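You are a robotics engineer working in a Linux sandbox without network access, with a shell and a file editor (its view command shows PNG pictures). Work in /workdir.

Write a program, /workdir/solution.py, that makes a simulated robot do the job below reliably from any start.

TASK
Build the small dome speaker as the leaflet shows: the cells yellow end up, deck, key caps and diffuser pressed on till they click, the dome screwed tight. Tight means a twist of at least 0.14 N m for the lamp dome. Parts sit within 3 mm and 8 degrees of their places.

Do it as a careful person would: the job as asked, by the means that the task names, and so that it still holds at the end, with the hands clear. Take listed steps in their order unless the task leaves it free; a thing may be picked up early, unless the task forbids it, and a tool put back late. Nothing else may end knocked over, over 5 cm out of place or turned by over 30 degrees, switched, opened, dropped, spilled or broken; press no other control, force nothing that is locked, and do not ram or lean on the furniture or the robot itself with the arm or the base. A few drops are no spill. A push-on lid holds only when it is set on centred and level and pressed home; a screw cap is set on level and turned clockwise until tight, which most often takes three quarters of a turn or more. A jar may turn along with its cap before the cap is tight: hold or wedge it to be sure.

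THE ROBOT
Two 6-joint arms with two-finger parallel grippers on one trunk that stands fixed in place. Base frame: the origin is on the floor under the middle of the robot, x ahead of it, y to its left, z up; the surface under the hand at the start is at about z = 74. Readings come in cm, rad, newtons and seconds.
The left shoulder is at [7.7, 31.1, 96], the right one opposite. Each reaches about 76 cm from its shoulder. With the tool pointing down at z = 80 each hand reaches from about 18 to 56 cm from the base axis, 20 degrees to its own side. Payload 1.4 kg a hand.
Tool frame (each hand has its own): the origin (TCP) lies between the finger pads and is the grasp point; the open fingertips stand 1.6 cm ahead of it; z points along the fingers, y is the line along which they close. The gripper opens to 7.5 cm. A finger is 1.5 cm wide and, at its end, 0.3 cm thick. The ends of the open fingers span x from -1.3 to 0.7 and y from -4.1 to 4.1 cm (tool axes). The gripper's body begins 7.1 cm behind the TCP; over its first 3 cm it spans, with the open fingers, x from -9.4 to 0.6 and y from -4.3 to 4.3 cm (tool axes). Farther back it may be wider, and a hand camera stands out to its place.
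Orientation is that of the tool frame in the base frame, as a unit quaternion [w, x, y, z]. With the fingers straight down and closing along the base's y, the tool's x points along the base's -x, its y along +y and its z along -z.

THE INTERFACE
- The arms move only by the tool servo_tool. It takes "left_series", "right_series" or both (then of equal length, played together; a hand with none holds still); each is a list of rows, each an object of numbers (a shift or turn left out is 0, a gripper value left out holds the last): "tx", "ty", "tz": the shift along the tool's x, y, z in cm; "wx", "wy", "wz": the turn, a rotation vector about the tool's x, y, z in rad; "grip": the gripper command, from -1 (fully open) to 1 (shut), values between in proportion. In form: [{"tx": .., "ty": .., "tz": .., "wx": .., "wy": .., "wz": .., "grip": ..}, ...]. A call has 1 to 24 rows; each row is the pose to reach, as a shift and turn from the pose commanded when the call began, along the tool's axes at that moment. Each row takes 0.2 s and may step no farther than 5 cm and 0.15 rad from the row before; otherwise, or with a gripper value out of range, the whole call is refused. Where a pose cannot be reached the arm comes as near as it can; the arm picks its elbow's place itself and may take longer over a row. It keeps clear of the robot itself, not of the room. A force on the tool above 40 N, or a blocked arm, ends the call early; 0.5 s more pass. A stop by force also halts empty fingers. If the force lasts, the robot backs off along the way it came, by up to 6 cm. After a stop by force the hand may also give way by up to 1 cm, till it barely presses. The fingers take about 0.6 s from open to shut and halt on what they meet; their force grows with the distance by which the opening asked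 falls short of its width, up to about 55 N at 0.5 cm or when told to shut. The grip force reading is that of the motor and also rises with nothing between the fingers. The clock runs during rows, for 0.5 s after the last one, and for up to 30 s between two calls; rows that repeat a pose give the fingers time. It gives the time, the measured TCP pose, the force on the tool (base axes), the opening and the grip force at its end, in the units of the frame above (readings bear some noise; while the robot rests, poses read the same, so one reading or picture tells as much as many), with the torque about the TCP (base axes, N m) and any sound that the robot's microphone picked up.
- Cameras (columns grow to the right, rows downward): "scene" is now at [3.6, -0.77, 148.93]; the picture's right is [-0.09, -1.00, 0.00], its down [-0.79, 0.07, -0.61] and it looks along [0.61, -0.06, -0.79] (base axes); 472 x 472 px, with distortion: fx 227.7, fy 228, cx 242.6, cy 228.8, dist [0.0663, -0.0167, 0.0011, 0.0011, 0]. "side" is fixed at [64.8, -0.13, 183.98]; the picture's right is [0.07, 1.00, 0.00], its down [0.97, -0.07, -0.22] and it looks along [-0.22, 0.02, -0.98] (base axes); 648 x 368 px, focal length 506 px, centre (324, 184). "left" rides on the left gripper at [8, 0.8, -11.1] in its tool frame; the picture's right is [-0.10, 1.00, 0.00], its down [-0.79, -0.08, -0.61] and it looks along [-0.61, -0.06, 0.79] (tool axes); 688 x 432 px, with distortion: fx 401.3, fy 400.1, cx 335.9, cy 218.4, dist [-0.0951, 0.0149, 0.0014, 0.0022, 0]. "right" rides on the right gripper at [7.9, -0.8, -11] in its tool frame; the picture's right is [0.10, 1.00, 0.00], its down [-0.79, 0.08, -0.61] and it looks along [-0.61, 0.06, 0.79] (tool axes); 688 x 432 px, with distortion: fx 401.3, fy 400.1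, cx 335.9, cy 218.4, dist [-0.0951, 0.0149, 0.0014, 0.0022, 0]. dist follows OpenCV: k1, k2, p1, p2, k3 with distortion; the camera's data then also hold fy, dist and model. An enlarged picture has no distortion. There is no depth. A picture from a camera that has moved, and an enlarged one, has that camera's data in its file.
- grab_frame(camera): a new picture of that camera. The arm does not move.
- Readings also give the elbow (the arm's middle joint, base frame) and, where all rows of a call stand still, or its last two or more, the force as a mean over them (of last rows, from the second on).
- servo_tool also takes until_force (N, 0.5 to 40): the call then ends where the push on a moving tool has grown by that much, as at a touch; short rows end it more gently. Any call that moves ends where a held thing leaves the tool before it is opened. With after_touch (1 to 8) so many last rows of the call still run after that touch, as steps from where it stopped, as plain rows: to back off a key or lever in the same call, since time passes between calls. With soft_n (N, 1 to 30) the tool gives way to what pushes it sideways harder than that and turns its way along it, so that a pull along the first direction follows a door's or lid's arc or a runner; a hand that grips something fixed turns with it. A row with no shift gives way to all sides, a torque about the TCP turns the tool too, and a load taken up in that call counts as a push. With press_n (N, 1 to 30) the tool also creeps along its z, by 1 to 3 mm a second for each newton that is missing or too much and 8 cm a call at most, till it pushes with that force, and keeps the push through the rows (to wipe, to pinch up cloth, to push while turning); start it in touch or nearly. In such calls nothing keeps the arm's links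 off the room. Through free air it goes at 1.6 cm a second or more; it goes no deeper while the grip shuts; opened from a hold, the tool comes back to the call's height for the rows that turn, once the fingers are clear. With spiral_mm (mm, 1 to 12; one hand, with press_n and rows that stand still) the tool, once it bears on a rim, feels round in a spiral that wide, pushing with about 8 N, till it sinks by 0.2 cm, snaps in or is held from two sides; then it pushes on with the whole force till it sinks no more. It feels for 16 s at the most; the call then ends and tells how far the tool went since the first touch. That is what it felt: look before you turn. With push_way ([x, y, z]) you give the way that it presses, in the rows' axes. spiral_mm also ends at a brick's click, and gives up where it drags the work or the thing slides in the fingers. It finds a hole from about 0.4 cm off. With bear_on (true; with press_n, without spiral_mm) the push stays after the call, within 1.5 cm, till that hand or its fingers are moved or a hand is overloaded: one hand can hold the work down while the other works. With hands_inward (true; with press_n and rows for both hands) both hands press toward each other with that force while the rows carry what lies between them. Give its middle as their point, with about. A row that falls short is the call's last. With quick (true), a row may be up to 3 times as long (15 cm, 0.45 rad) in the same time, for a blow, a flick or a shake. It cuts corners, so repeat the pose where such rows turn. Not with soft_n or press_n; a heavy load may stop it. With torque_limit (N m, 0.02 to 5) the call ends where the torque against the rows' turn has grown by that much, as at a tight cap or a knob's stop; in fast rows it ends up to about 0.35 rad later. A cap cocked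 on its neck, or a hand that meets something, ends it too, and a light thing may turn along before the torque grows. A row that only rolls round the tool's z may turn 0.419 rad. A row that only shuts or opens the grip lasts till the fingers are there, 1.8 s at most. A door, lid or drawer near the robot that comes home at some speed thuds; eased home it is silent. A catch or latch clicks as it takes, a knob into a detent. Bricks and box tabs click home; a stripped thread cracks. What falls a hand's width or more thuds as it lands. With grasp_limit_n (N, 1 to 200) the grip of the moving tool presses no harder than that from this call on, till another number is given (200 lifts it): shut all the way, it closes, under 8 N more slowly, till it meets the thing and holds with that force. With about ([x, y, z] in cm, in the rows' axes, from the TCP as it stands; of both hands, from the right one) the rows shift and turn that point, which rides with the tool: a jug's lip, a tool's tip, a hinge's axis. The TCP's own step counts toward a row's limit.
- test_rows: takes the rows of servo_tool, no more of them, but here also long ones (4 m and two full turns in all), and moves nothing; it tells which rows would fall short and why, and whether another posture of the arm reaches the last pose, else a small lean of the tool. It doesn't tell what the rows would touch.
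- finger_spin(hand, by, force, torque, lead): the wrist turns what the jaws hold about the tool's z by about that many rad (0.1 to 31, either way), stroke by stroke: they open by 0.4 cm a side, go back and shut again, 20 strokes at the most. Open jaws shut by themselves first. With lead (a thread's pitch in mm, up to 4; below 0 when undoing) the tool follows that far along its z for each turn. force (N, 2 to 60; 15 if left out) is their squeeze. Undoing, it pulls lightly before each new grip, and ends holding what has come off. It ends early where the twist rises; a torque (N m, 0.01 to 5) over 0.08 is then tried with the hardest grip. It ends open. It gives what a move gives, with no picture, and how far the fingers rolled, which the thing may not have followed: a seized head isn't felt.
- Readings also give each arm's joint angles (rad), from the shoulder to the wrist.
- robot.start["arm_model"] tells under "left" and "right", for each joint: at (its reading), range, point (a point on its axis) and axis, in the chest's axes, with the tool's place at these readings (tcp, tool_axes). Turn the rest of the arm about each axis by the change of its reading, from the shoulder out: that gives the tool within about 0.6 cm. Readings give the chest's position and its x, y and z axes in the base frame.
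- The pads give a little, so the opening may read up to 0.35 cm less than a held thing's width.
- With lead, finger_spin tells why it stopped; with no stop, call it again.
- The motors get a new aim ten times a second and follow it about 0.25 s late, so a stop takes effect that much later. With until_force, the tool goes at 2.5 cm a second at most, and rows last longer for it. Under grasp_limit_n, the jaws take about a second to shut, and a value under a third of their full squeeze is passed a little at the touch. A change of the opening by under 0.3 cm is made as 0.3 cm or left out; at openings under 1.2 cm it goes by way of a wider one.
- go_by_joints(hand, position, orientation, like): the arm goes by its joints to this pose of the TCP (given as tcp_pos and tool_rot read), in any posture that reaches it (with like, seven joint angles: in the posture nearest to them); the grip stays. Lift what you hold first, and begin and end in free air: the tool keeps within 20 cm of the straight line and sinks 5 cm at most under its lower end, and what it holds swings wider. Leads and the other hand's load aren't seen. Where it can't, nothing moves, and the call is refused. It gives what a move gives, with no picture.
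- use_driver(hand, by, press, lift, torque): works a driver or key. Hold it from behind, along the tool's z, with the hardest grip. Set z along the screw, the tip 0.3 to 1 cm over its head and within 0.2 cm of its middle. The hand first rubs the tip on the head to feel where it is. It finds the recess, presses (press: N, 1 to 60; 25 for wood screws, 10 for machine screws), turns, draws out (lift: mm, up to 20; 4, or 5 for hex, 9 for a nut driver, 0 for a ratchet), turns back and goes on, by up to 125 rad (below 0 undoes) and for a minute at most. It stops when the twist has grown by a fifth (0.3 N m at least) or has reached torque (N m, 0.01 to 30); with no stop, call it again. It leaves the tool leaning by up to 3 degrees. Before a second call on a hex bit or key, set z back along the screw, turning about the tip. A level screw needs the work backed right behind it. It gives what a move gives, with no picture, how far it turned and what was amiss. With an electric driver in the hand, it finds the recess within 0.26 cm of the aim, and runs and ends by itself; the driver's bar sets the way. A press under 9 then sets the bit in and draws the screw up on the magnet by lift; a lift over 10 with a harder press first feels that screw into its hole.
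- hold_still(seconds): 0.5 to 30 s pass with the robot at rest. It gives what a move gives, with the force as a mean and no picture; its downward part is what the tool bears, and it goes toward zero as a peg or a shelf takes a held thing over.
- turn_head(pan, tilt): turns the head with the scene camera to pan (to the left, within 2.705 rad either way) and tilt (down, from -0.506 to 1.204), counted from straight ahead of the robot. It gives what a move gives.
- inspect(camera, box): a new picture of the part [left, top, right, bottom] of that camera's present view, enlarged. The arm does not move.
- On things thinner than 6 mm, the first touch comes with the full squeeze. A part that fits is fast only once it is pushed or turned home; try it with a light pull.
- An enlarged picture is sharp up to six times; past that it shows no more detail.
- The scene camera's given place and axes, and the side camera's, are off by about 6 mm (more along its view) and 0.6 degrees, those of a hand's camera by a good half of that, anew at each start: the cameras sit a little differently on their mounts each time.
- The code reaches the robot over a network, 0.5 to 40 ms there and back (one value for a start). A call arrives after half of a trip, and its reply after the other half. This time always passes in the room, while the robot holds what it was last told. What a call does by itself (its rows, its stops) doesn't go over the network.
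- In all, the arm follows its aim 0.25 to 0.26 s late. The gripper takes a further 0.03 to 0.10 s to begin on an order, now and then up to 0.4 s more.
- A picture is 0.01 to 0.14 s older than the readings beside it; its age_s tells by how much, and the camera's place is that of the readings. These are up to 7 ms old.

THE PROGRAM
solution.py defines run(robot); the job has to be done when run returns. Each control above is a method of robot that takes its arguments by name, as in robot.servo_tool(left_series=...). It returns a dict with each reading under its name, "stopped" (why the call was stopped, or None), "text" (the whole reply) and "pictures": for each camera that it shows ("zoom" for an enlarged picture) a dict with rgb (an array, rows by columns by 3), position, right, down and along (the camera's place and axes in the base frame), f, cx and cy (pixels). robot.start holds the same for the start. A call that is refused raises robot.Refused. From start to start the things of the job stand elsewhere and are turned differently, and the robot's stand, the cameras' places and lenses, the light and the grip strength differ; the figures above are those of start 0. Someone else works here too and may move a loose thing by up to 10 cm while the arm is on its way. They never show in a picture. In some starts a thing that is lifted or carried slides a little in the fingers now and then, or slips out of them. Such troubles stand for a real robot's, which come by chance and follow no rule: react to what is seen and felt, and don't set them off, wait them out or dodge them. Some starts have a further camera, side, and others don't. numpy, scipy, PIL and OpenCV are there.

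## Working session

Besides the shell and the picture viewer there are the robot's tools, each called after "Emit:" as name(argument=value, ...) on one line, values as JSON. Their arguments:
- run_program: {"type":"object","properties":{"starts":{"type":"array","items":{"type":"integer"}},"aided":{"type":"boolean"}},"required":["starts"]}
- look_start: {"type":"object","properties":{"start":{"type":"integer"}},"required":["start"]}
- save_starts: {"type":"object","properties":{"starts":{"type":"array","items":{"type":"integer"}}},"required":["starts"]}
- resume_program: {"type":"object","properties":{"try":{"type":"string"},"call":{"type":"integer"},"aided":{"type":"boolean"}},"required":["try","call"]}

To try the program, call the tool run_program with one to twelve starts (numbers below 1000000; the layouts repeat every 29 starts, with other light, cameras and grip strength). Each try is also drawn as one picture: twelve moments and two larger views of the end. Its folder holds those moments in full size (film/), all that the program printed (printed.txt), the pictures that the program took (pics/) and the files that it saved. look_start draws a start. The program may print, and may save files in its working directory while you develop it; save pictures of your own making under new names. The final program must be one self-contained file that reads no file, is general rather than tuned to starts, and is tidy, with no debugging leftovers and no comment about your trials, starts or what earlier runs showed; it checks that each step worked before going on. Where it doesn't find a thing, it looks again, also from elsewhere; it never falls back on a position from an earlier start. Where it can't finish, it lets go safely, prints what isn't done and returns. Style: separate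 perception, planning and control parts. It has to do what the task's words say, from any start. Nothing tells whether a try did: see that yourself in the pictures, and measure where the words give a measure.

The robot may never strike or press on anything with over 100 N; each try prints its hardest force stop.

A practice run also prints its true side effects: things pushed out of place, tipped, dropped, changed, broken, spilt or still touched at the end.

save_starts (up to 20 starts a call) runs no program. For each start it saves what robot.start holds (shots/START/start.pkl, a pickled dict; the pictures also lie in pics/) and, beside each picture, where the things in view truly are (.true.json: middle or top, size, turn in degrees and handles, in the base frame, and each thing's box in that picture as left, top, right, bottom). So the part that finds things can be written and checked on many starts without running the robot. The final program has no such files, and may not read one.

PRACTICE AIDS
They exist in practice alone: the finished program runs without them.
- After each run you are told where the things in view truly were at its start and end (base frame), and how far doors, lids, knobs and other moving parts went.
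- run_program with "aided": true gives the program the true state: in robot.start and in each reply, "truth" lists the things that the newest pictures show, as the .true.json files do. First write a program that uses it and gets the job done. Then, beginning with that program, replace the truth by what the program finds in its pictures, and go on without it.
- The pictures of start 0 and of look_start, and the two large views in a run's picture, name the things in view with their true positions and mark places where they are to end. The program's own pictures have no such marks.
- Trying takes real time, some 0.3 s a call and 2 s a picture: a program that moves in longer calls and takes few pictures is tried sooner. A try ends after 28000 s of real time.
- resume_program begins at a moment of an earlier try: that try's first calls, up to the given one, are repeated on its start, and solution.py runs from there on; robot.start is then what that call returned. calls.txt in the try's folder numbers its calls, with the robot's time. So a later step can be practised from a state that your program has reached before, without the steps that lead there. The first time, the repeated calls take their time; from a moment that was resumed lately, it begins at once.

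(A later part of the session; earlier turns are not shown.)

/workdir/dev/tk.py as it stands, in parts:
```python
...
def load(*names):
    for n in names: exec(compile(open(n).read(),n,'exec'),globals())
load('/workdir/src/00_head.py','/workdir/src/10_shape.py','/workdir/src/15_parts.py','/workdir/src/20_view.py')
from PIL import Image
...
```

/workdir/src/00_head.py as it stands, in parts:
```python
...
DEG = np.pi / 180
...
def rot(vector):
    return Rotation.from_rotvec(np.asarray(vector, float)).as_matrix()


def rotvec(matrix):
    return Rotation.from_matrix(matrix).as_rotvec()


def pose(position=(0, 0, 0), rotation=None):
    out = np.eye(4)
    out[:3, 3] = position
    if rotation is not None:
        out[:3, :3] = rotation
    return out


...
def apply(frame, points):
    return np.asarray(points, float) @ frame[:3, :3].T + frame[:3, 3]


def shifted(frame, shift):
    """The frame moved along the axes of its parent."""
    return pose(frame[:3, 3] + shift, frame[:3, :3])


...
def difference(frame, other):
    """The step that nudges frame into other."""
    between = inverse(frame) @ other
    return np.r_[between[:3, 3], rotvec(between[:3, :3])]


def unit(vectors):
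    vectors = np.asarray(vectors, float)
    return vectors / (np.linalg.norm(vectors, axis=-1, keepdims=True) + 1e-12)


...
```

View /tmp/a.png

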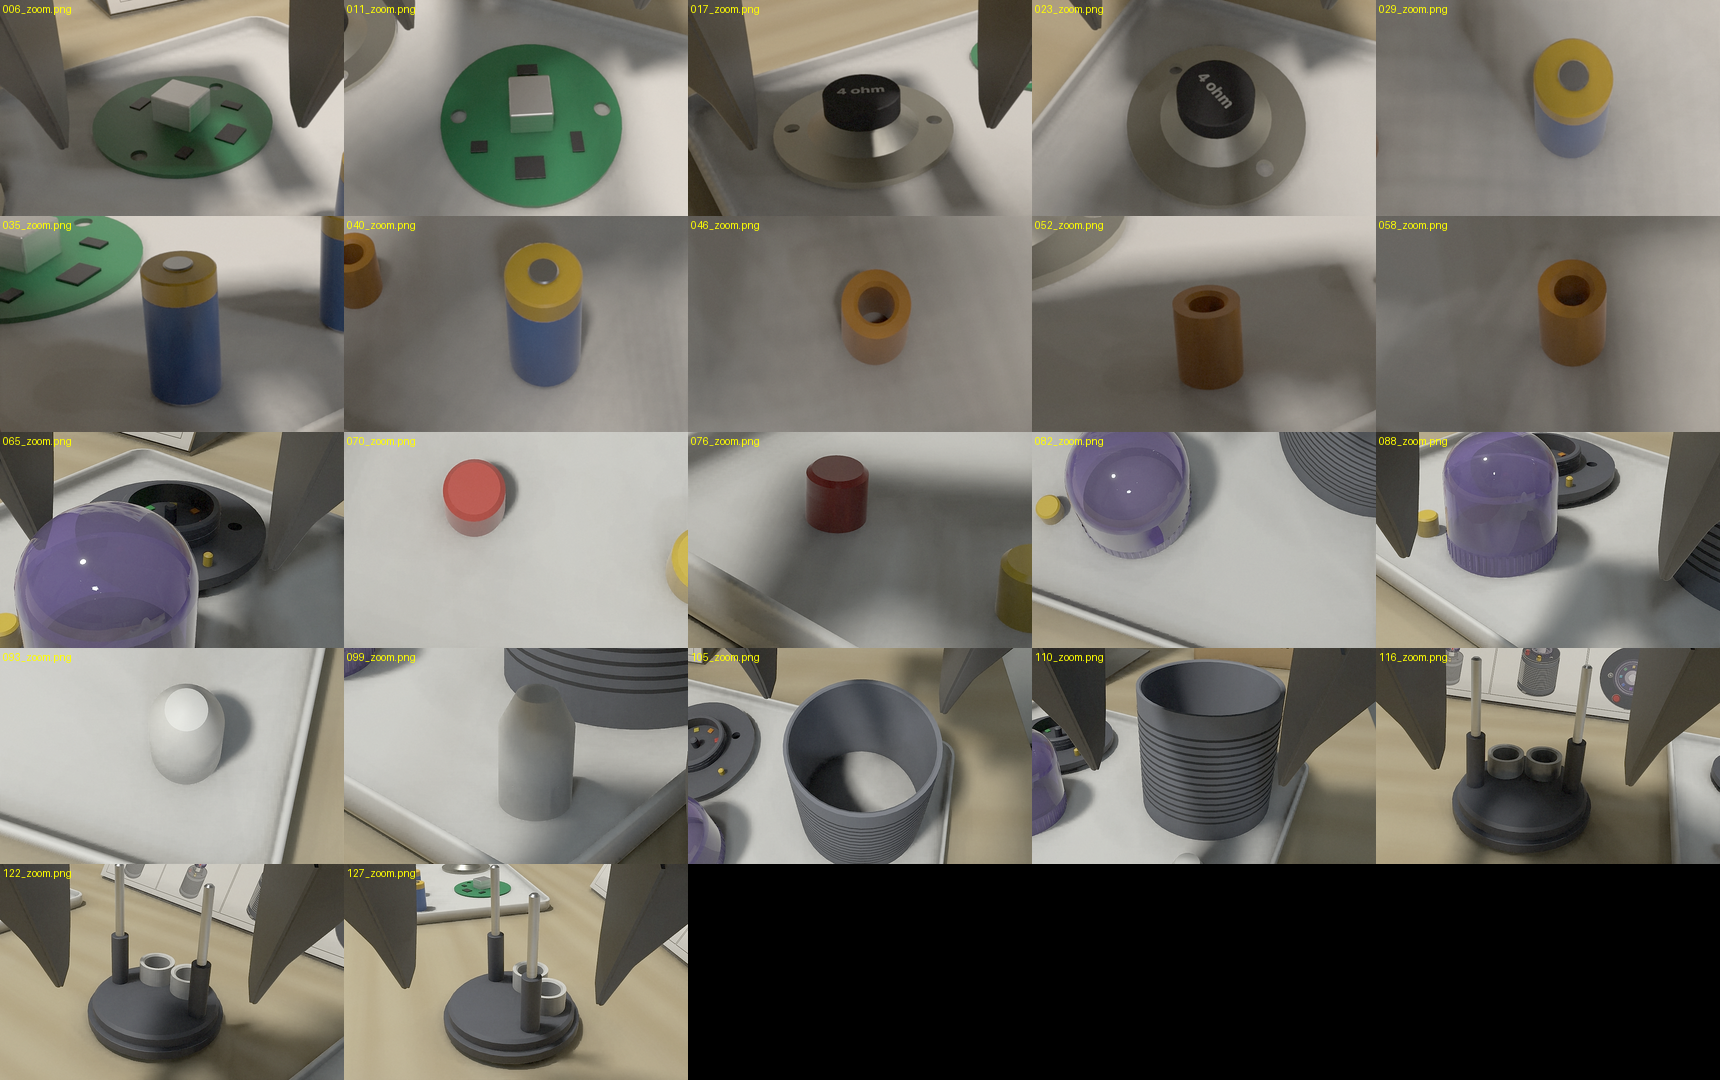

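View /tmp/b.png

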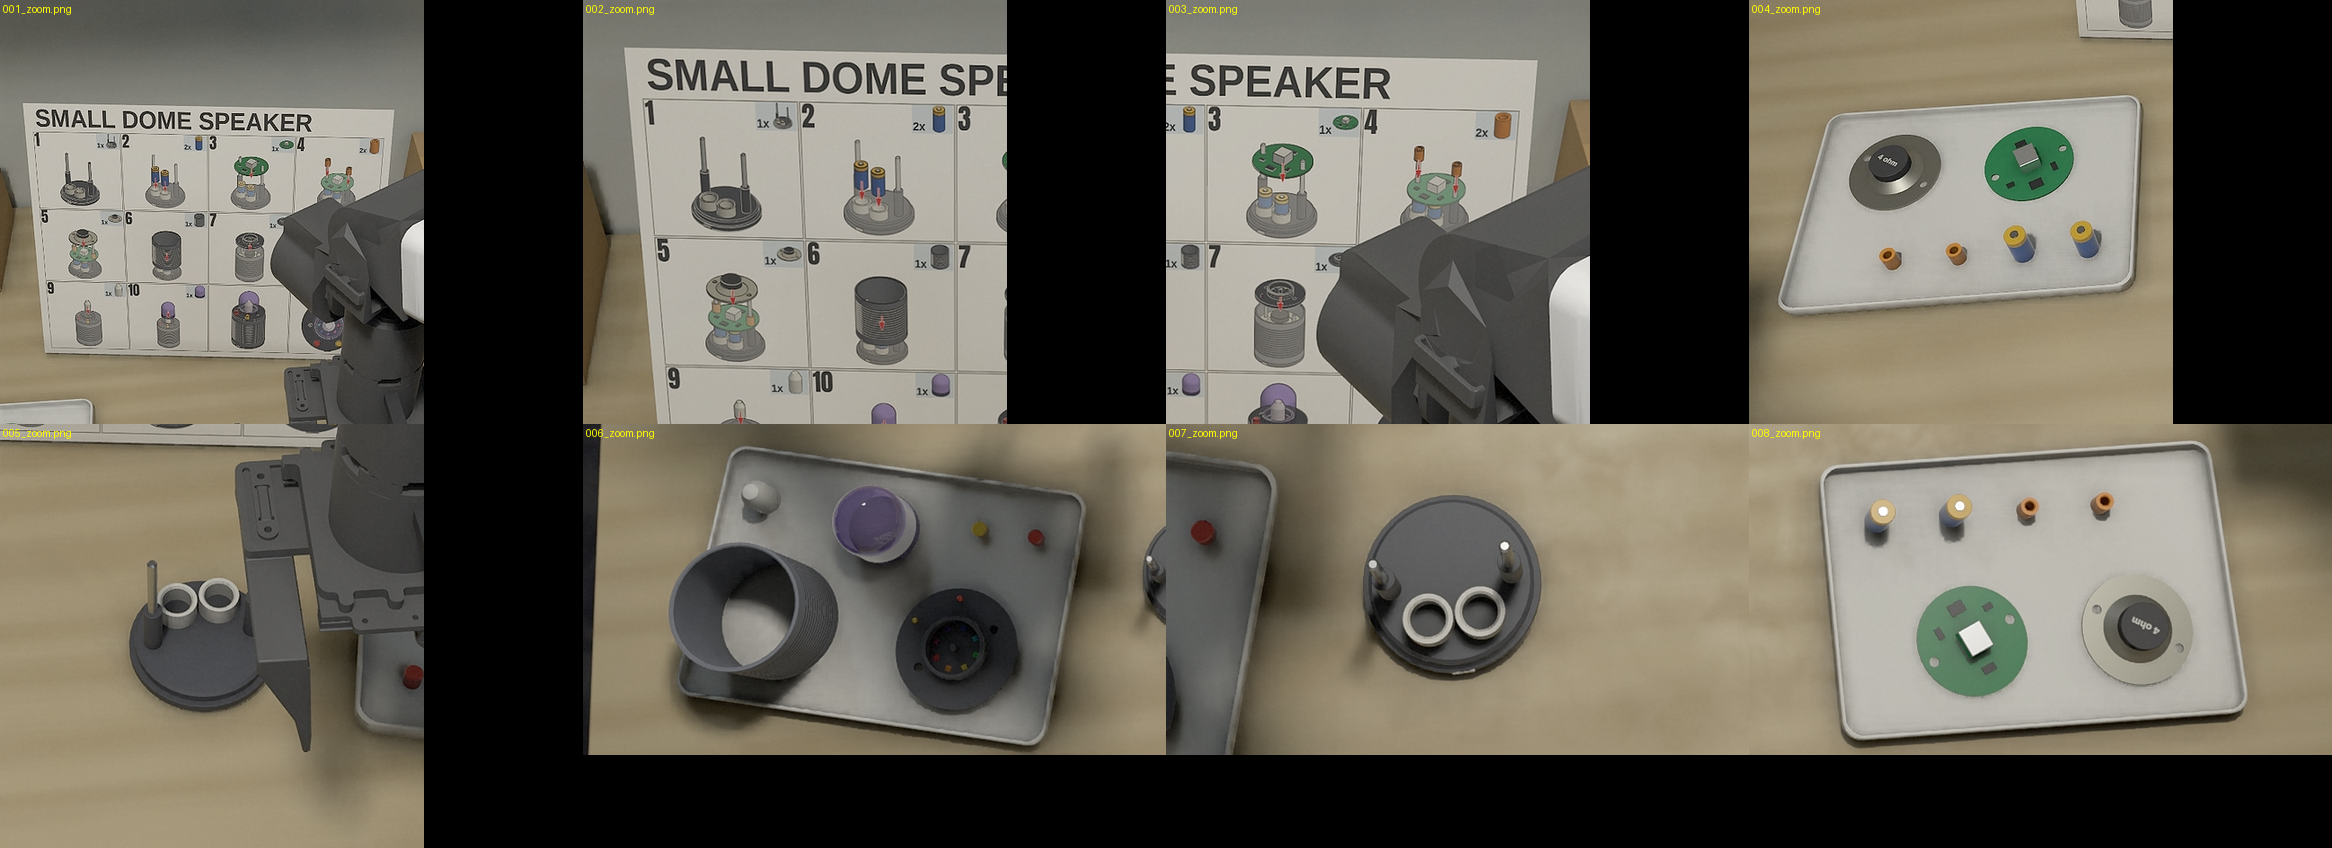

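View /tmp/c.png

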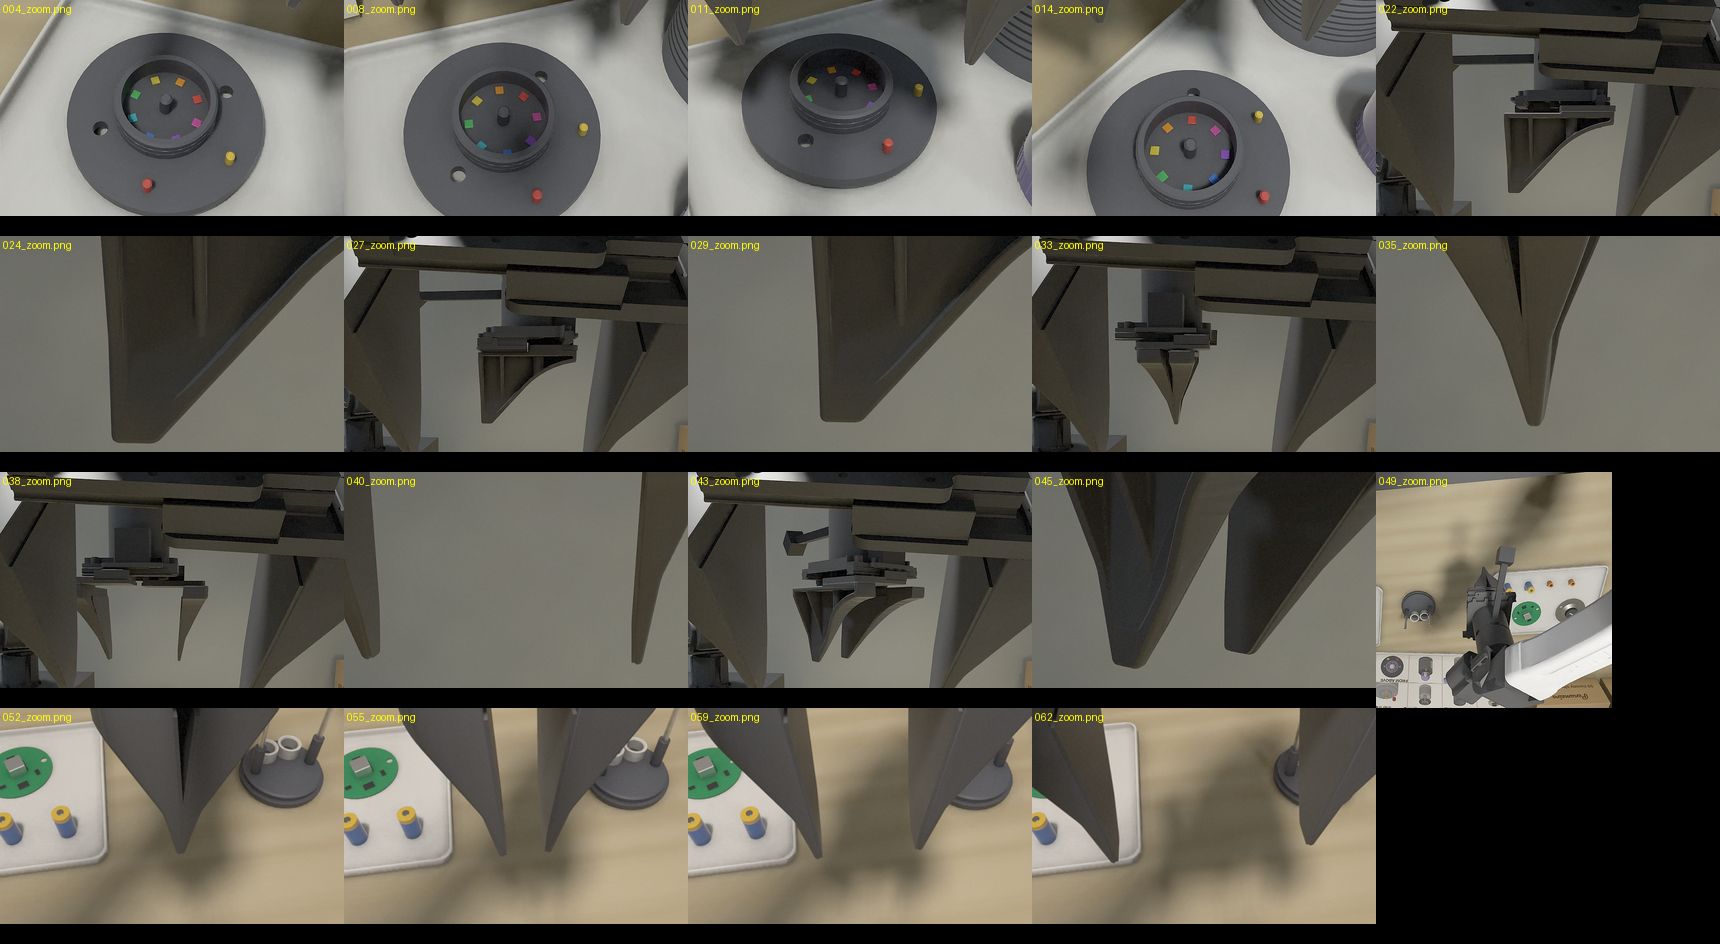

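```bash
cd /workdir; python3 - <<'E'
s=open('src/00_head.py').read()
s=s.replace('''    return Rotation.from_rotvec(np.asarray(vector, float)).as_matrix()''','''    return cv2.Rodrigues(np.array(vector, float))[0]''')
s=s.replace('''    return Rotation.from_matrix(matrix).as_rotvec()''','''    skew = 0.5 * np.array([matrix[2, 1] - matrix[1, 2], matrix[0, 2] - matrix[2, 0], matrix[1, 0] - matrix[0, 1]])
    sine, cosine = np.sqrt(skew @ skew), 0.5 * (matrix[0, 0] + matrix[1, 1] + matrix[2, 2] - 1)
    if cosine < -0.9:
        return Rotation.from_matrix(matrix).as_rotvec()
    return skew * np.arctan2(sine, cosine) / max(sine, 1e-12)''')
open('src/00_head.py','w').write(s)
E
cat > src/30_kin.py <<'E'


# ======================================================================
# Planning
# ======================================================================

def hand_rotation(heading, tilt):
    """Fingers down with their jaws level, leaning forward by tilt toward heading; the camera is behind them."""
    return rot((0, 0, heading)) @ np.diag([-1.0, 1.0, -1.0]) @ rot((0, -tilt, 0))


class Kinematics:
    """The six joints of one arm, from the model that the robot gives."""

    JOINTS = [0, 1, 3, 4, 5, 6]

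    def __init__(self, start, side):
        model = start["arm_model"][side]
        chest = pose(start["chest position"], np.transpose(start["chest axes"]))
        self.zero = np.array(model["at"], float)[self.JOINTS]
        self.limits = np.array(model["range"], float)[self.JOINTS]
        self.points = apply(chest, model["point"])[self.JOINTS]
        self.axes = unit(np.array(model["axis"]) @ chest[:3, :3].T)[self.JOINTS]
        tool = chest @ pose(model["tcp"], np.transpose(model["tool_axes"]))
        self.tool = pose(tool[:3, 3], Rotation.from_matrix(tool[:3, :3]).as_matrix())
        self.base = self.points[0, :2]

    def forward(self, joints):
        """The tool's pose, its Jacobian (base axes) and the places of the joints."""
        turn, shift, axes, points = np.eye(3), np.zeros(3), np.empty((6, 3)), np.empty((6, 3))
        for i, angle in enumerate(joints - self.zero):
            axes[i], points[i] = turn @ self.axes[i], turn @ self.points[i] + shift
            turn = turn @ rot(self.axes[i] * angle)
            shift = points[i] - turn @ self.points[i]
        tool = pose(shift, turn) @ self.tool
        return tool, np.vstack([np.cross(axes, tool[:3, 3] - points).T, axes.T]), points

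    def bearing(self, position):
        return float(np.arctan2(position[1] - self.base[1], position[0] - self.base[0]))

    def solve(self, target, joints=None):
        """Joint angles for a tool pose, elbow up, or None. They may lie outside the limits."""
        if joints is None:
            swing = self.axes[0, 2] * (self.bearing(target[:3, 3]) - self.bearing(self.tool[:3, 3]))
            joints = np.array([self.zero[0] + swing, 0.6, 1.2, 1.1, 1.57, 0.0])
            joints[5] = difference(self.forward(joints)[0], target)[5]
        scale = np.array([1, 1, 1, 20, 20, 20.0])
        for _ in range(25):
            tool, jacobian, _ = self.forward(joints)
            miss = scale * np.r_[target[:3, 3] - tool[:3, 3], rotvec(target[:3, :3] @ tool[:3, :3].T)]
            if miss @ miss < 1e-6:
                return joints
            jacobian = jacobian * scale[:, None]
            step = np.linalg.solve(jacobian.T @ jacobian + 0.3 * np.eye(6), jacobian.T @ miss)
            joints = joints + step * min(1.0, 0.5 / np.abs(step).max())
        return None
E
cat > dev/exp1.py <<'E'
import pickle
class Raw:
    def __init__(s,robot,side):
        s.robot=robot; s.side=side; s.K=Kinematics(robot.start,side); s.upd(robot.start); s.cmd=s.read.copy(); s.log=[]
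    def upd(s,r):
        s.r=r; q=r[s.side+'_tool_rot']; s.read=pose(r[s.side+'_tcp_pos'],Rotation.from_quat([*q[1:],q[0]]).as_matrix())
        s.q=np.array(r[s.side+'_joint angles'])[Kinematics.JOINTS]
    def go(s,T,n=None,hold=0,tag='',grip=None,**kw):
        d=difference(s.cmd,T); n=n or max(1,int(np.ceil(max(np.linalg.norm(d[:3])/4,np.linalg.norm(d[3:])/0.14))))
        rows=[dict(zip(['tx','ty','tz','wx','wy','wz'],map(float,d*i/n))) for i in list(range(1,n+1))+[n]*hold]
        if grip is not None:
            for r in rows: r['grip']=grip
        r=s.robot.servo_tool(**{s.side+'_series':rows},**kw); s.cmd=T.copy(); s.upd(r)
        s.log.append(dict(tag=tag,cmd=T.copy(),read=s.read,q=s.q,f=r[s.side+'_ft_force'],t=r[s.side+'_torque'],stopped=r['stopped'],text=r['text'],clock=r['clock']))
        return r
def run(robot):
    A=Raw(robot,'right'); L=Raw(robot,'left')
    L.go(pose([28,42,98],hand_rotation(0.3,0)))
    H=lambda z,t=0,x=32,y=0: pose([x,y,z],hand_rotation(50*DEG,t*DEG))
    A.go(pose([30,-20,96],hand_rotation(0.3,0))); A.go(H(96),grip=1); T=H(86); A.go(T,hold=3)
    # repeatability with different speeds
    for n in(2,4,8):
        for k in range(3):
            A.go(shifted(T,[0,0,2]),n=2,tag='up'); A.go(T,n=n,tag=f'rep{n}'); A.go(T,n=1,hold=4,tag='wait')
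    for dx,dy in((.05,0),(.1,0),(.2,0),(0,0),(-.1,0),(0,.1),(0,.2),(0,0),(0,-.1),(0,-.2),(0,0)):
        A.go(shifted(T,[dx,dy,2]),n=2,tag='up'); A.go(shifted(T,[dx,dy,0]),n=4,tag='off')
    for dx,dy in((0,0),(.05,0),(.1,0),(.2,0),(0,0),(-.1,0),(0,.1),(0,.2),(0,0),(0,-.1),(0,-.2),(0,0)):
        A.go(shifted(T,[.8,-.7,2]),n=2,tag='up'); A.go(shifted(T,[dx,dy,0]),n=4,tag='slant')
    # slow descent
    A.go(shifted(T,[0,0,2]),n=2,tag='up')
    for k in range(1,16): A.go(shifted(T,[0,0,2-0.2*k]),n=1,tag='slow')
    q0=A.K.solve(T,A.q)
    for j,st in((0,.001),(1,.002),(2,.002),(3,.002),(4,.002),(5,.002)):
        for k in list(range(1,10))+list(range(8,-10,-1))+[0]:
            q=q0.copy(); q[j]+=k*st; A.go(A.K.forward(q)[0],n=1,tag=f'j{j}')
    for t in(0,12):
        A.go(H(79,t),hold=2,tag='pre')
        for k in range(1,40):
            r=A.go(H(78-0.25*k,t),n=1,hold=1,tag=f'push{t}')
            if r['stopped'] or r['right_ft_force'][2]>32 or r['right_ft_force'][2]<-32: break
        A.go(H(79,t),hold=2,tag='back')
        robot.go_by_joints(hand='right',position=[32,0,79],orientation=list(np.roll(Rotation.from_matrix(H(79,t)[:3,:3]).as_quat(),1))); A.go(H(79,t),tag='joints')
        A.go(H(73,t),n=12,until_force=5,tag='until'); A.cmd=A.read.copy(); A.go(A.cmd,hold=3,tag='after')
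        for f in(10,20,30):
            A.go(A.cmd,hold=9,press_n=f,tag=f'press{f}'); A.go(A.cmd,hold=2,tag='after')
        A.go(shifted(A.cmd,[0,0,4]),hold=2,tag='back'); A.cmd=A.read.copy()
    pickle.dump((A.log,{k:v for k,v in robot.start.items() if k!='pictures'}),open('log.pkl','wb'))
E
cat src/00_head.py src/30_kin.py dev/exp1.py > solution.py; python3 - <<'E'
import pickle,time
exec(open('/workdir/solution.py').read())
st=pickle.load(open('/workdir/shots/0/start.pkl','rb'))
for side in('left','right'):
    K=Kinematics(st,side); print(K.limits, K.base, K.axes.round(2)); t=time.time()
    for h in(-90,-50,0,50,100,160): print(h,K.solve(pose([32,0,86],hand_rotation(h*DEG,0.1))))
    print(time.time()-t)
E
```

```text
[[-2.58309  3.01942]
 [-1.53589  2.05949]
 [ 0.03491  3.05433]
 [-1.53589  1.53589]
 [ 0.03491  3.10669]
 [-2.05949  2.05949]] [ 6.022  29.9976] [[ 0.    0.   -1.  ]
 [-0.53  0.85  0.  ]
 [-0.53  0.85  0.  ]
 [-0.53  0.85  0.  ]
 [ 0.85  0.53  0.  ]
 [ 0.   -0.01  1.  ]]
-90 [ 0.89923085  0.60687331  1.4984406   0.95782382  1.50876158 -0.66866501]
-50 [ 0.85763924  0.62490107  1.46964889  0.94699262  1.56941767 -0.01450634]
0 [0.80713656 0.59942673 1.51028087 0.96258898 1.64306601 0.80507123]
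50 [ 0.78837015  0.54007103  1.60414522  1.00636949  1.67043275 -4.62125684]
100 [ 0.81927361  0.4893031   1.68380115  1.05229231  1.62531635 -3.71585393]
160 [0.89203208 0.48816286 1.68561431 1.05336465 1.51926257 3.68279525]
0.006640195846557617
[[-2.58309  3.01942]
 [-1.53589  2.05949]
 [ 0.03491  3.05433]
 [-1.53589  1.53589]
 [ 0.03491  3.10669]
 [-2.05949  2.05949]] [  5.998  -30.0024] [[ 0.    0.    1.  ]
 [-0.51  0.86  0.  ]
 [-0.51  0.86  0.  ]
 [-0.51  0.86  0.  ]
 [-0.86 -0.51 -0.01]
 [ 0.    0.01 -1.  ]]
-90 [0.80976214 0.49733607 1.67136453 1.04560057 1.63971432 2.3827091 ]
-50 [0.78875601 0.54068913 1.60329251 1.0068558  1.67037553 1.66152022]
0 [0.80750793 0.60006507 1.50936732 0.9630808  1.64295761 0.80465443]
50 [ 0.85801506  0.62557753  1.46863541  0.94758444  1.56928026 -0.01492506]
100 [ 0.90791083  0.59832785  1.5121511   0.96427159  1.49651275 -0.83527669]
160 [ 0.92249664  0.52631427  1.62592262  1.01915641  1.47524012 -1.87179415]
0.004499197006225586
```

Emit:
run_program(starts=[0,1,2], aided=true)

```text
start 0: the program ran to its end; ended at 322 s after 349 calls; force stops 0; side effects: none; picture: runs/009_start0/film.png
truly, at the start (base frame, cm): speaker foot middle [49.0, -6.7, 79.2], turned 94.0 degrees; battery cell middle [44.7, 22.7, 76.1], turned -90.0 degrees; battery cell middle [44.7, 17.2, 76.1], turned -90.0 degrees; circuit board middle [54.0, 23.2, 75.1], turned -65.0 degrees; spacer sleeve middle [44.7, 33.7, 75.2], turned -90.0 degrees; spacer sleeve middle [44.7, 28.2, 75.2], turned -90.0 degrees; speaker driver middle [54.0, 35.2, 75.4], turned -120.0 degrees; grille sleeve middle [50.4, -40.2, 78.9], turned -102.0 degrees; lamp deck middle [53.7, -26.1, 75.4], turned -67.0 degrees; power key cap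 middle [45.4, -19.7, 74.9], turned -102.0 degrees; light key cap middle [44.4, -24.1, 74.9], turned -102.0 degrees; light diffuser middle [40.7, -41.2, 76.3], turned -102.0 degrees; lamp dome middle [43.8, -31.8, 77.6], turned -102.0 degrees; right speaker tray middle [48.9, -31.7, 74.7], turned -102.0 degrees; left speaker tray middle [50.5, 27.7, 74.7], turned -90.0 degrees
truly, at the end (base frame, cm): speaker foot middle [49.0, -6.7, 79.2], turned 94.0 degrees; battery cell middle [44.7, 22.7, 76.1], turned -90.0 degrees; battery cell middle [44.7, 17.2, 76.1], turned -90.0 degrees; circuit board middle [54.0, 23.2, 75.1], turned -65.0 degrees; spacer sleeve middle [44.7, 33.7, 75.2], turned -90.0 degrees; spacer sleeve middle [44.7, 28.2, 75.2], turned -90.0 degrees; speaker driver middle [54.0, 35.2, 75.4], turned -120.0 degrees; grille sleeve middle [50.4, -40.2, 78.9], turned -102.0 degrees; lamp deck middle [53.7, -26.1, 75.4], turned -67.0 degrees; power key cap middle [45.4, -19.7, 74.9], turned -102.0 degrees; light key cap middle [44.4, -24.1, 74.9], turned -102.0 degrees; light diffuser middle [40.7, -41.2, 76.3], turned -102.0 degrees; lamp dome middle [43.8, -31.8, 77.6], turned -102.0 degrees; left speaker tray middle [50.5, 27.7, 74.7], turned -90.0 degrees; right speaker tray middle [48.9, -31.7, 74.7], turned -102.0 degrees; speaker leaflet middle [76.1, -2.2, 87.3], turned -96.0 degrees

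start 1: the program ran to its end; ended at 319 s after 349 calls; force stops 0; side effects: none; picture: runs/009_start1/film.png
truly, at the start (base frame, cm): speaker foot middle [57.6, -11.0, 79.2], turned 130.0 degrees; battery cell middle [44.7, 12.7, 76.1], turned -90.0 degrees; battery cell middle [44.7, 7.2, 76.1], turned -90.0 degrees; circuit board middle [54.0, 13.2, 75.1], turned -65.0 degrees; spacer sleeve middle [44.7, 23.7, 75.2], turned -90.0 degrees; spacer sleeve middle [44.7, 18.2, 75.2], turned -90.0 degrees; speaker driver middle [54.0, 25.2, 75.4], turned -120.0 degrees; grille sleeve middle [56.3, -47.7, 78.9], turned -85.0 degrees; lamp deck middle [55.3, -33.3, 75.4], turned -50.0 degrees; power key cap middle [45.4, -29.7, 74.9], turned -85.0 degrees; light key cap middle [45.8, -34.2, 74.9], turned -85.0 degrees; light diffuser middle [47.5, -51.6, 76.3], turned -85.0 degrees; lamp dome middle [47.5, -41.7, 77.6], turned -85.0 degrees; right speaker tray middle [52.4, -40.1, 74.7], turned -85.0 degrees; left speaker tray middle [50.5, 17.7, 74.7], turned -90.0 degrees
truly, at the end (base frame, cm): speaker foot middle [57.6, -11.0, 79.2], turned 130.0 degrees; battery cell middle [44.7, 12.7, 76.1], turned -90.0 degrees; battery cell middle [44.7, 7.2, 76.1], turned -90.0 degrees; circuit board middle [54.0, 13.2, 75.1], turned -65.0 degrees; spacer sleeve middle [44.7, 23.7, 75.2], turned -90.0 degrees; spacer sleeve middle [44.7, 18.2, 75.2], turned -90.0 degrees; speaker driver middle [54.0, 25.2, 75.4], turned -120.0 degrees; grille sleeve middle [56.3, -47.7, 78.9], turned -85.0 degrees; lamp deck middle [55.3, -33.3, 75.4], turned -50.0 degrees; light diffuser middle [47.5, -51.6, 76.3], turned -85.0 degrees; lamp dome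 middle [47.5, -41.7, 77.6], turned -85.0 degrees; left speaker tray middle [50.5, 17.7, 74.7], turned -90.0 degrees; right speaker tray middle [52.4, -40.1, 74.7], turned -85.0 degrees

start 2: the program ran to its end; ended at 329 s after 347 calls; force stops 0; side effects: none; picture: runs/009_start2/film.png
truly, at the start (base frame, cm): speaker foot middle [48.2, -15.2, 79.2], turned -96.0 degrees; battery cell middle [44.7, 7.7, 76.1], turned -90.0 degrees; battery cell middle [44.7, 2.2, 76.1], turned -90.0 degrees; circuit board middle [54.0, 8.2, 75.1], turned -65.0 degrees; spacer sleeve middle [44.7, 18.7, 75.2], turned -90.0 degrees; spacer sleeve middle [44.7, 13.2, 75.2], turned -90.0 degrees; speaker driver middle [54.0, 20.2, 75.4], turned -120.0 degrees; grille sleeve middle [53.0, -52.8, 78.9], turned -99.0 degrees; lamp deck middle [55.5, -38.5, 75.4], turned -64.0 degrees; power key cap middle [46.8, -32.6, 74.9], turned -99.0 degrees; light key cap middle [46.1, -37.0, 74.9], turned -99.0 degrees; light diffuser middle [43.4, -54.3, 76.3], turned -99.0 degrees; lamp dome middle [45.9, -44.8, 77.6], turned -99.0 degrees; right speaker tray middle [51.1, -44.4, 74.7], turned -99.0 degrees; left speaker tray middle [50.5, 12.7, 74.7], turned -90.0 degrees
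truly, at the end (base frame, cm): speaker foot middle [48.2, -15.2, 79.2], turned -96.0 degrees; battery cell middle [44.7, 7.7, 76.1], turned -90.0 degrees; battery cell middle [44.7, 2.2, 76.1], turned -90.0 degrees; circuit board middle [54.0, 8.2, 75.1], turned -65.0 degrees; spacer sleeve middle [44.7, 18.7, 75.2], turned -90.0 degrees; spacer sleeve middle [44.7, 13.2, 75.2], turned -90.0 degrees; speaker driver middle [54.0, 20.2, 75.4], turned -120.0 degrees; grille sleeve middle [53.0, -52.8, 78.9], turned -99.0 degrees; lamp deck middle [55.5, -38.5, 75.4], turned -64.0 degrees; light diffuser middle [43.4, -54.3, 76.3], turned -99.0 degrees; lamp dome middle [45.9, -44.8, 77.6], turned -99.0 degrees; left speaker tray middle [50.5, 12.7, 74.7], turned -90.0 degrees
```

```bash
cd /workdir; cat > dev/an1.py <<'E'
import pickle,sys
exec(open('/workdir/src/00_head.py').read()); exec(open('/workdir/src/30_kin.py').read())
np.set_printoptions(precision=2,suppress=True,linewidth=200)
logs=[pickle.load(open(f'/workdir/runs/009_start{s}/log.pkl','rb')) for s in(0,1,2)]
Ks=[Kinematics(st,'right') for _,st in logs]
def jerr(K,e): return 1000*(K.solve(e['read'],e['q'])-K.solve(e['cmd'],e['q']))
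tags=sys.argv[1].split(',')
for i,e in enumerate(logs[0][0]):
    if e['tag'] in tags:
        print('%-6s'%e['tag'],e['cmd'][:3,3]-[32,0,86],' | '.join(str(10*(l[i]['read'][:3,3]-l[i]['cmd'][:3,3])) for l,_ in logs),jerr(Ks[0],e).round(1))
E
python3 dev/an1.py rep2,rep4,rep8,wait,off,slant,slow; python3 - <<'E'
import sys; sys.argv=['','x']
exec(open('/workdir/dev/an1.py').read())
for (l,_),K in list(zip(logs,Ks))[:2]:
  for j in range(6):
    es=[e for e in l if e['tag']==f'j{j}']; q0=K.solve(es[-1]['cmd'],es[-1]['q'])
    print(j,np.array([1000*(K.solve(e['read'],e['q'])-q0)[j] for e in es]).round(1).tolist())
E
```

```text
rep2   [0. 0. 0.] [ 0.9 -0.1  3.7] | [-0.4  1.6  4.7] | [0.  1.6 3.4] [-1.3 -7.1 -3.8  5.5  2.5  4. ]
wait   [0. 0. 0.] [0.2 0.1 3.7] | [-0.4  1.5  4.8] | [0.1 1.3 3.6] [ 0.4 -8.4 -1.6  4.6  2.5  3.9]
rep2   [0. 0. 0.] [0.5 1.  3.6] | [0.5 0.6 3.9] | [0.8 0.5 3.1] [ 0.8 -7.4 -3.4  2.7  1.5  4.3]
wait   [0. 0. 0.] [0.7 0.6 3.8] | [0.1 1.  4. ] | [0.6 0.5 3.2] [ 0.3 -5.5 -6.9  7.   2.5  3.8]
rep2   [0. 0. 0.] [0.1 0.1 2.1] | [-0.2  2.1  5. ] | [1.  1.3 4.5] [ 0.2 -5.2 -0.2  1.8  1.7  3.8]
wait   [0. 0. 0.] [ 0.  -0.1  2.3] | [0.1 1.7 5. ] | [0.9 1.2 4.6] [ 0.1 -6.3  0.8  1.9  1.6  3.6]
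rep4   [0. 0. 0.] [0.2 0.5 4. ] | [0.6 1.5 4.8] | [1.  1.5 4.3] [ 0.8 -5.5 -7.5  9.4  1.6  2.5]
wait   [0. 0. 0.] [0.3 0.7 3.8] | [0.6 1.9 4. ] | [0.9 1.4 4.3] [ 1.  -4.4 -8.6  9.3  1.6  2.7]
rep4   [0. 0. 0.] [0.4 0.3 2.6] | [0.2 0.8 3.3] | [-0.1  1.1  3.4] [ 0.2 -4.2 -3.9  4.5  1.6  1.9]
wait   [0. 0. 0.] [ 0.1 -0.   2.2] | [0.1 0.7 3.4] | [-0.2  0.4  2.8] [ 0.7 -2.9 -4.2  6.1  2.6  2.4]
rep4   [0. 0. 0.] [1.  0.1 4.7] | [0.8 1.7 3.8] | [0.5 1.2 3.9] [ -1.1  -5.2 -10.8  12.4   1.6   0.6]
wait   [0. 0. 0.] [0.9 0.4 4.4] | [0.7 1.7 3.8] | [0.5 1.1 3.9] [ -0.5  -4.2 -11.3  11.9   1.6   1.2]
rep8   [0. 0. 0.] [ 0.8 -0.2  3.2] | [0.2 1.9 3.8] | [0.2 0.9 3.1] [-1.4 -5.3 -4.6  6.2  1.6  2.1]
wait   [0. 0. 0.] [ 0.3 -0.1  3. ] | [0.1 2.1 3.1] | [0.1 0.8 3.1] [-0.5 -4.3 -5.2  7.7  0.8  1.2]
rep8   [0. 0. 0.] [0.4 0.4 4.2] | [0.6 1.  3.1] | [0.7 1.2 3.3] [ 0.4 -5.5 -8.4 10.2  1.6  2.1]
wait   [0. 0. 0.] [0.3 0.4 4.1] | [0.6 0.9 3.1] | [0.7 1.2 3.3] [ 0.5 -5.6 -7.7  9.7  1.6  2.2]
rep8   [0. 0. 0.] [0.3 0.3 3.5] | [0.5 1.3 3.8] | [0.9 1.4 2.6] [ 0.1 -3.5 -8.6 10.3  0.8  1.8]
wait   [0. 0. 0.] [0.2 0.3 3.5] | [-0.3  0.7  2.9] | [0.8 1.4 2.7] [ 0.2 -3.7 -8.1 10.1  0.8  1.9]
off    [0.05 0.   0.  ] [0.1 0.1 4.5] | [-0.2  1.   3.3] | [0.3 1.1 3.4] [ 0.4 -7.5 -6.1 10.   1.6  2.1]
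off    [0.1 0.  0. ] [0.7 0.9 4. ] | [0.7 1.4 3.2] | [0.5 1.7 3.8] [ 0.9 -4.7 -9.1  8.4  2.5  2.6]
off    [0.2 0.  0. ] [0.  0.7 3.1] | [-0.2  1.   3.7] | [0.  1.7 4.3] [ 1.8 -6.5 -2.4  3.5  2.5  3.5]
off    [0. 0. 0.] [ 0.9 -0.4  2.7] | [0.9 1.6 4.3] | [0.  1.2 3.5] [-1.7 -5.2 -2.7  4.3  1.6  0. ]
off    [-0.1  0.   0. ] [ 1.  -0.2  2.1] | [0.3 2.  3.7] | [0.4 1.4 3.6] [-1.6 -1.8 -5.7  5.7  0.8 -2.6]
off    [0.  0.1 0. ] [1.4 0.8 3.6] | [0.8 1.7 3.4] | [1.1 1.7 3.7] [ -0.4  -2.8 -10.9   8.1   2.5   0.5]
off    [0.  0.2 0. ] [2.1 0.6 4. ] | [1.2 1.  3.9] | [1.5 1.4 4. ] [ -2.4  -2.7 -12.8   9.1   0.6  -3.3]
off    [0. 0. 0.] [ 0.6 -0.   2.8] | [1.2 1.  3.8] | [0.5 2.2 3.6] [-0.9 -2.9 -6.7  7.8  0.8  0.8]
off    [ 0.  -0.1  0. ] [-0.4  0.9  3.1] | [0.2 1.1 4.1] | [0.  1.  2.4] [ 2.4 -3.1 -7.6  8.9  0.8  1.5]
off    [ 0.  -0.2  0. ] [0.6 0.7 3.6] | [0.  1.6 3.7] | [-0.2  1.4  2.8] [ 0.5 -3.4 -9.4  9.2  1.6  2.2]
off    [0. 0. 0.] [0.3 0.2 3. ] | [1.  0.7 3.8] | [0.3 1.1 4.6] [ 0.5 -5.3 -3.9  5.5  1.6 -0.5]
slant  [0. 0. 0.] [ 0.9 -0.2  3. ] | [3.2 0.1 3.3] | [ 1.3 -0.2  4.6] [-1.1 -4.9 -4.5  5.7  1.6 -2.1]
slant  [0.05 0.   0.  ] [1.9 0.2 3.6] | [1.7 0.4 3.7] | [1.4 0.9 4.1] [ -2.2  -1.4 -12.9  10.6   1.6  -3.2]
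slant  [0.1 0.  0. ] [1.9 0.3 4.8] | [1.7 0.5 4.2] | [1.4 1.2 4.2] [ -1.8  -4.1 -13.5  12.1   2.4  -2.7]
slant  [0.2 0.  0. ] [ 1.4 -0.3  3.4] | [1.2 0.1 3. ] | [0.8 0.3 3.9] [-2.3 -4.1 -7.4  7.8  1.6 -1.4]
slant  [0. 0. 0.] [ 0.4 -0.1  3.1] | [1.9 0.3 3.9] | [ 1.6 -0.1  4.1] [-0.1 -6.  -2.9  5.3  1.6 -1.1]
slant  [-0.1  0.   0. ] [ 0.6 -1.   2.5] | [2.5 0.7 3.8] | [1.4 1.4 3.9] [-2.1 -5.8 -0.5  4.5  0.8 -3.1]
slant  [0.  0.1 0. ] [ 0.7 -0.9  3.3] | [ 1.8 -0.5  4.6] | [0.5 1.4 3.7] [-2.1 -6.  -3.5  7.6  0.8 -3.1]
slant  [0.  0.2 0. ] [ 1.3 -0.8  3.9] | [2.1 0.7 3.9] | [1.4 0.9 3.9] [-2.7 -6.5 -5.3  8.2  1.6 -3.6]
slant  [0. 0. 0.] [1.1 0.1 2.3] | [2.  0.3 3.7] | [ 1.7 -0.7  3.2] [-1.  -2.7 -5.4  4.4  1.6 -2. ]
slant  [ 0.  -0.1  0. ] [2.  0.7 2.9] | [0.9 0.1 2.6] | [2.4 0.8 4.5] [ -1.7   1.1 -14.3   9.6   1.6  -2.6]
slant  [ 0.  -0.2  0. ] [ 0.7 -0.1  1.3] | [ 1.2 -0.2  2.5] | [ 0.7 -0.3  2.8] [-0.6  1.2 -7.1  6.8  1.8 -1.5]
slant  [0. 0. 0.] [ 0.8 -0.8  2.6] | [1.7 0.2 3.4] | [2.2 0.6 4.4] [-1.8 -6.7  0.2  2.8  1.6 -2.8]
slow   [0.  0.  1.8] [ 0.2 -1.8 -3. ] | [-0.2 -2.5 -2. ] | [-0.2 -0.3 -1. ] [-2.4  7.4  1.3  1.1  2.2 -0.6]
slow   [0.  0.  1.6] [-0.6 -1.  -1.8] | [-0.2 -1.7  0.1] | [ 0.7  0.  -0.5] [ 0.1  4.1  1.6  1.4  1.2 -0.8]
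slow   [0.  0.  1.4] [ 0.1 -0.9 -1. ] | [ 0.8 -0.5  1. ] | [0.2 0.1 0. ] [-0.7  3.8 -1.5  2.9  2.  -1.6]
slow   [0.  0.  1.2] [ 0.1 -0.7 -0.5] | [ 0.6 -0.9  1.3] | [0.3 0.  0.9] [-0.   2.1 -0.9  2.3  2.8 -1. ]
slow   [0. 0. 1.] [ 0.4 -0.6  1.5] | [ 0.5 -0.5  1.5] | [0.4 0.6 1.4] [-0.8 -1.2 -3.9  5.9  1.8 -1.7]
slow   [0.  0.  0.8] [ 0.6 -0.6  1.6] | [ 0.6 -0.4  2.6] | [0.9 1.  2.7] [-1.1 -0.8 -5.   6.6  1.8 -2.1]
slow   [0.  0.  0.6] [0.3 0.1 2.1] | [1.3 0.2 3.1] | [0.6 0.  2.4] [ 0.  -2.6 -4.3  5.1  0.8 -0.9]
slow   [0.  0.  0.4] [ 1.  -0.2  2.5] | [1.3 0.5 3.2] | [0.7 1.3 3.4] [-1.6 -4.  -4.   4.3  1.6  0.1]
slow   [0.  0.  0.2] [0.7 0.  3. ] | [1.6 0.6 3.7] | [0.7 1.5 4.1] [-0.5 -4.7 -4.8  5.8  1.6 -1.4]
slow   [0. 0. 0.] [ 0.1 -0.1  3.3] | [0.9 1.1 3.7] | [0.6 0.9 4.3] [ 0.4 -7.  -2.1  5.4  1.6 -0.6]
slow   [ 0.   0.  -0.2] [ 0.4 -0.2  3.7] | [1.2 0.5 4.2] | [0.8 1.2 3.7] [-0.3 -7.  -3.7  7.1  1.6 -1.2]
slow   [ 0.   0.  -0.4] [0.5 0.2 3.2] | [0.5 0.  3.5] | [0.1 1.1 4.2] [-0.2 -3.2 -8.   9.3  0.8 -1.1]
slow   [ 0.   0.  -0.6] [0.8 0.4 4.5] | [ 1.4 -0.4  2.8] | [0.9 1.2 4.2] [ 0.2 -6.9 -7.5  8.9  2.5 -0.7]
slow   [ 0.   0.  -0.8] [ 0.3 -0.5  3. ] | [0.6 0.3 2.9] | [-0.4 -0.2  3.4] [-0.5 -7.7  0.3  3.7  1.6 -1.5]
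slow   [ 0.  0. -1.] [ 0.1 -0.1  3.4] | [1.6 1.2 3.7] | [0.3 0.4 4.1] [ 0.4 -7.5 -1.6  5.5  1.6 -0.6]
0 [0.2, 0.6, 1.8, 1.7, 1.7, 4.1, 4.2, 4.5, 4.5, 4.5, 4.5, 4.2, 3.3, 3.2, 3.2, 2.9, 2.2, 2.2, 0.8, 0.5, 0.8, -0.3, -1.1, -2.9, -2.9, -2.9, -7.1, -0.9]
1 [2.6, 2.9, 2.9, 1.8, 3.4, 9.0, 10.3, 10.6, 10.3, 10.3, 9.5, 8.9, 8.0, 8.5, 8.2, 9.8, 8.3, 8.6, 7.1, 4.8, 4.2, 5.0, 0.6, 1.9, 1.7, -7.9, -10.6, -6.1]
2 [-2.1, -1.8, 4.8, 14.9, 13.3, 13.5, 13.5, 15.9, 14.7, 14.7, 13.0, 12.6, 11.1, 0.9, 2.0, 1.3, 1.2, 0.2, -5.3, -5.1, -13.8, -16.1, -21.4, -17.3, -20.8, -20.1, -20.4, -8.4]
3 [3.7, 5.1, 3.1, 4.3, 4.7, 4.5, 13.2, 12.1, 14.4, 13.9, 13.5, 22.1, 14.8, 15.0, 15.7, 16.7, 16.2, 7.2, 6.6, 7.4, 11.4, 4.9, 4.4, 6.9, -5.2, -4.3, -6.9, -2.2]
4 [-0.0, 3.8, 3.8, 3.8, 3.8, 3.8, 9.9, 9.9, 11.8, 11.8, 11.8, 11.8, 11.8, 11.7, 11.8, 5.6, 5.6, 5.6, -3.5, -2.5, -2.5, -2.5, -2.5, -1.6, -10.6, -10.6, -11.4, 0.2]
5 [2.8, 2.8, 2.8, 7.4, 8.4, 8.3, 8.3, 12.8, 13.0, 12.9, 12.9, 14.2, 13.3, 7.7, 7.8, 7.8, 7.8, 0.4, 2.2, 2.4, -2.8, -3.9, -3.6, -7.5, -7.5, -7.5, -12.2, -1.8]
0 [-1.0, -0.1, -0.5, 1.5, 1.8, 1.8, 3.1, 2.9, 7.4, 7.1, 7.1, 5.2, 5.6, 4.3, 4.3, 3.8, 2.3, 2.1, 1.2, 1.3, 1.0, -1.6, -3.4, -2.8, -7.0, -7.0, -7.0, -2.1]
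1 [2.4, 2.9, 5.1, 6.6, 7.8, 6.6, 6.7, 7.7, 10.5, 12.4, 13.3, 13.7, 13.2, 13.3, 13.6, 9.3, 8.6, 5.7, 3.0, 4.3, 2.3, 1.1, 1.1, -11.0, -12.6, -12.3, -14.9, -11.2]
2 [2.4, 7.0, 8.6, 15.9, 12.1, 12.8, 16.2, 11.7, 10.4, 9.8, 12.5, 13.2, 12.0, 2.8, 6.4, 3.1, -4.9, -5.5, -12.3, -15.9, -16.4, -14.3, -16.3, -18.4, -17.4, -24.9, -22.8, -14.9]
3 [6.2, 5.7, 4.8, 2.7, 5.4, 5.2, 5.2, 18.8, 14.8, 18.2, 18.9, 15.1, 13.4, 13.7, 14.0, 11.3, 1.6, 2.5, 2.5, 1.0, -1.4, -1.4, -3.4, -4.3, -4.3, -6.8, -11.3, -4.7]
4 [0.0, -1.0, -1.8, 2.7, 2.6, 2.7, 12.6, 12.6, 12.6, 13.4, 11.6, 10.6, 11.6, 11.6, 5.3, 4.5, 4.5, 4.5, 1.8, 1.0, 1.8, -8.1, -4.5, -4.5, -9.7, -9.7, -13.4, -4.5]
5 [0.8, -1.6, -1.4, 6.7, 6.7, 6.1, 6.7, 10.5, 10.4, 10.4, 10.7, 10.7, 10.7, 9.4, 9.9, 3.6, 3.6, 2.7, -0.8, -3.4, -3.4, -3.4, -6.4, -10.0, -10.8, -11.3, -10.8, -3.9]
```

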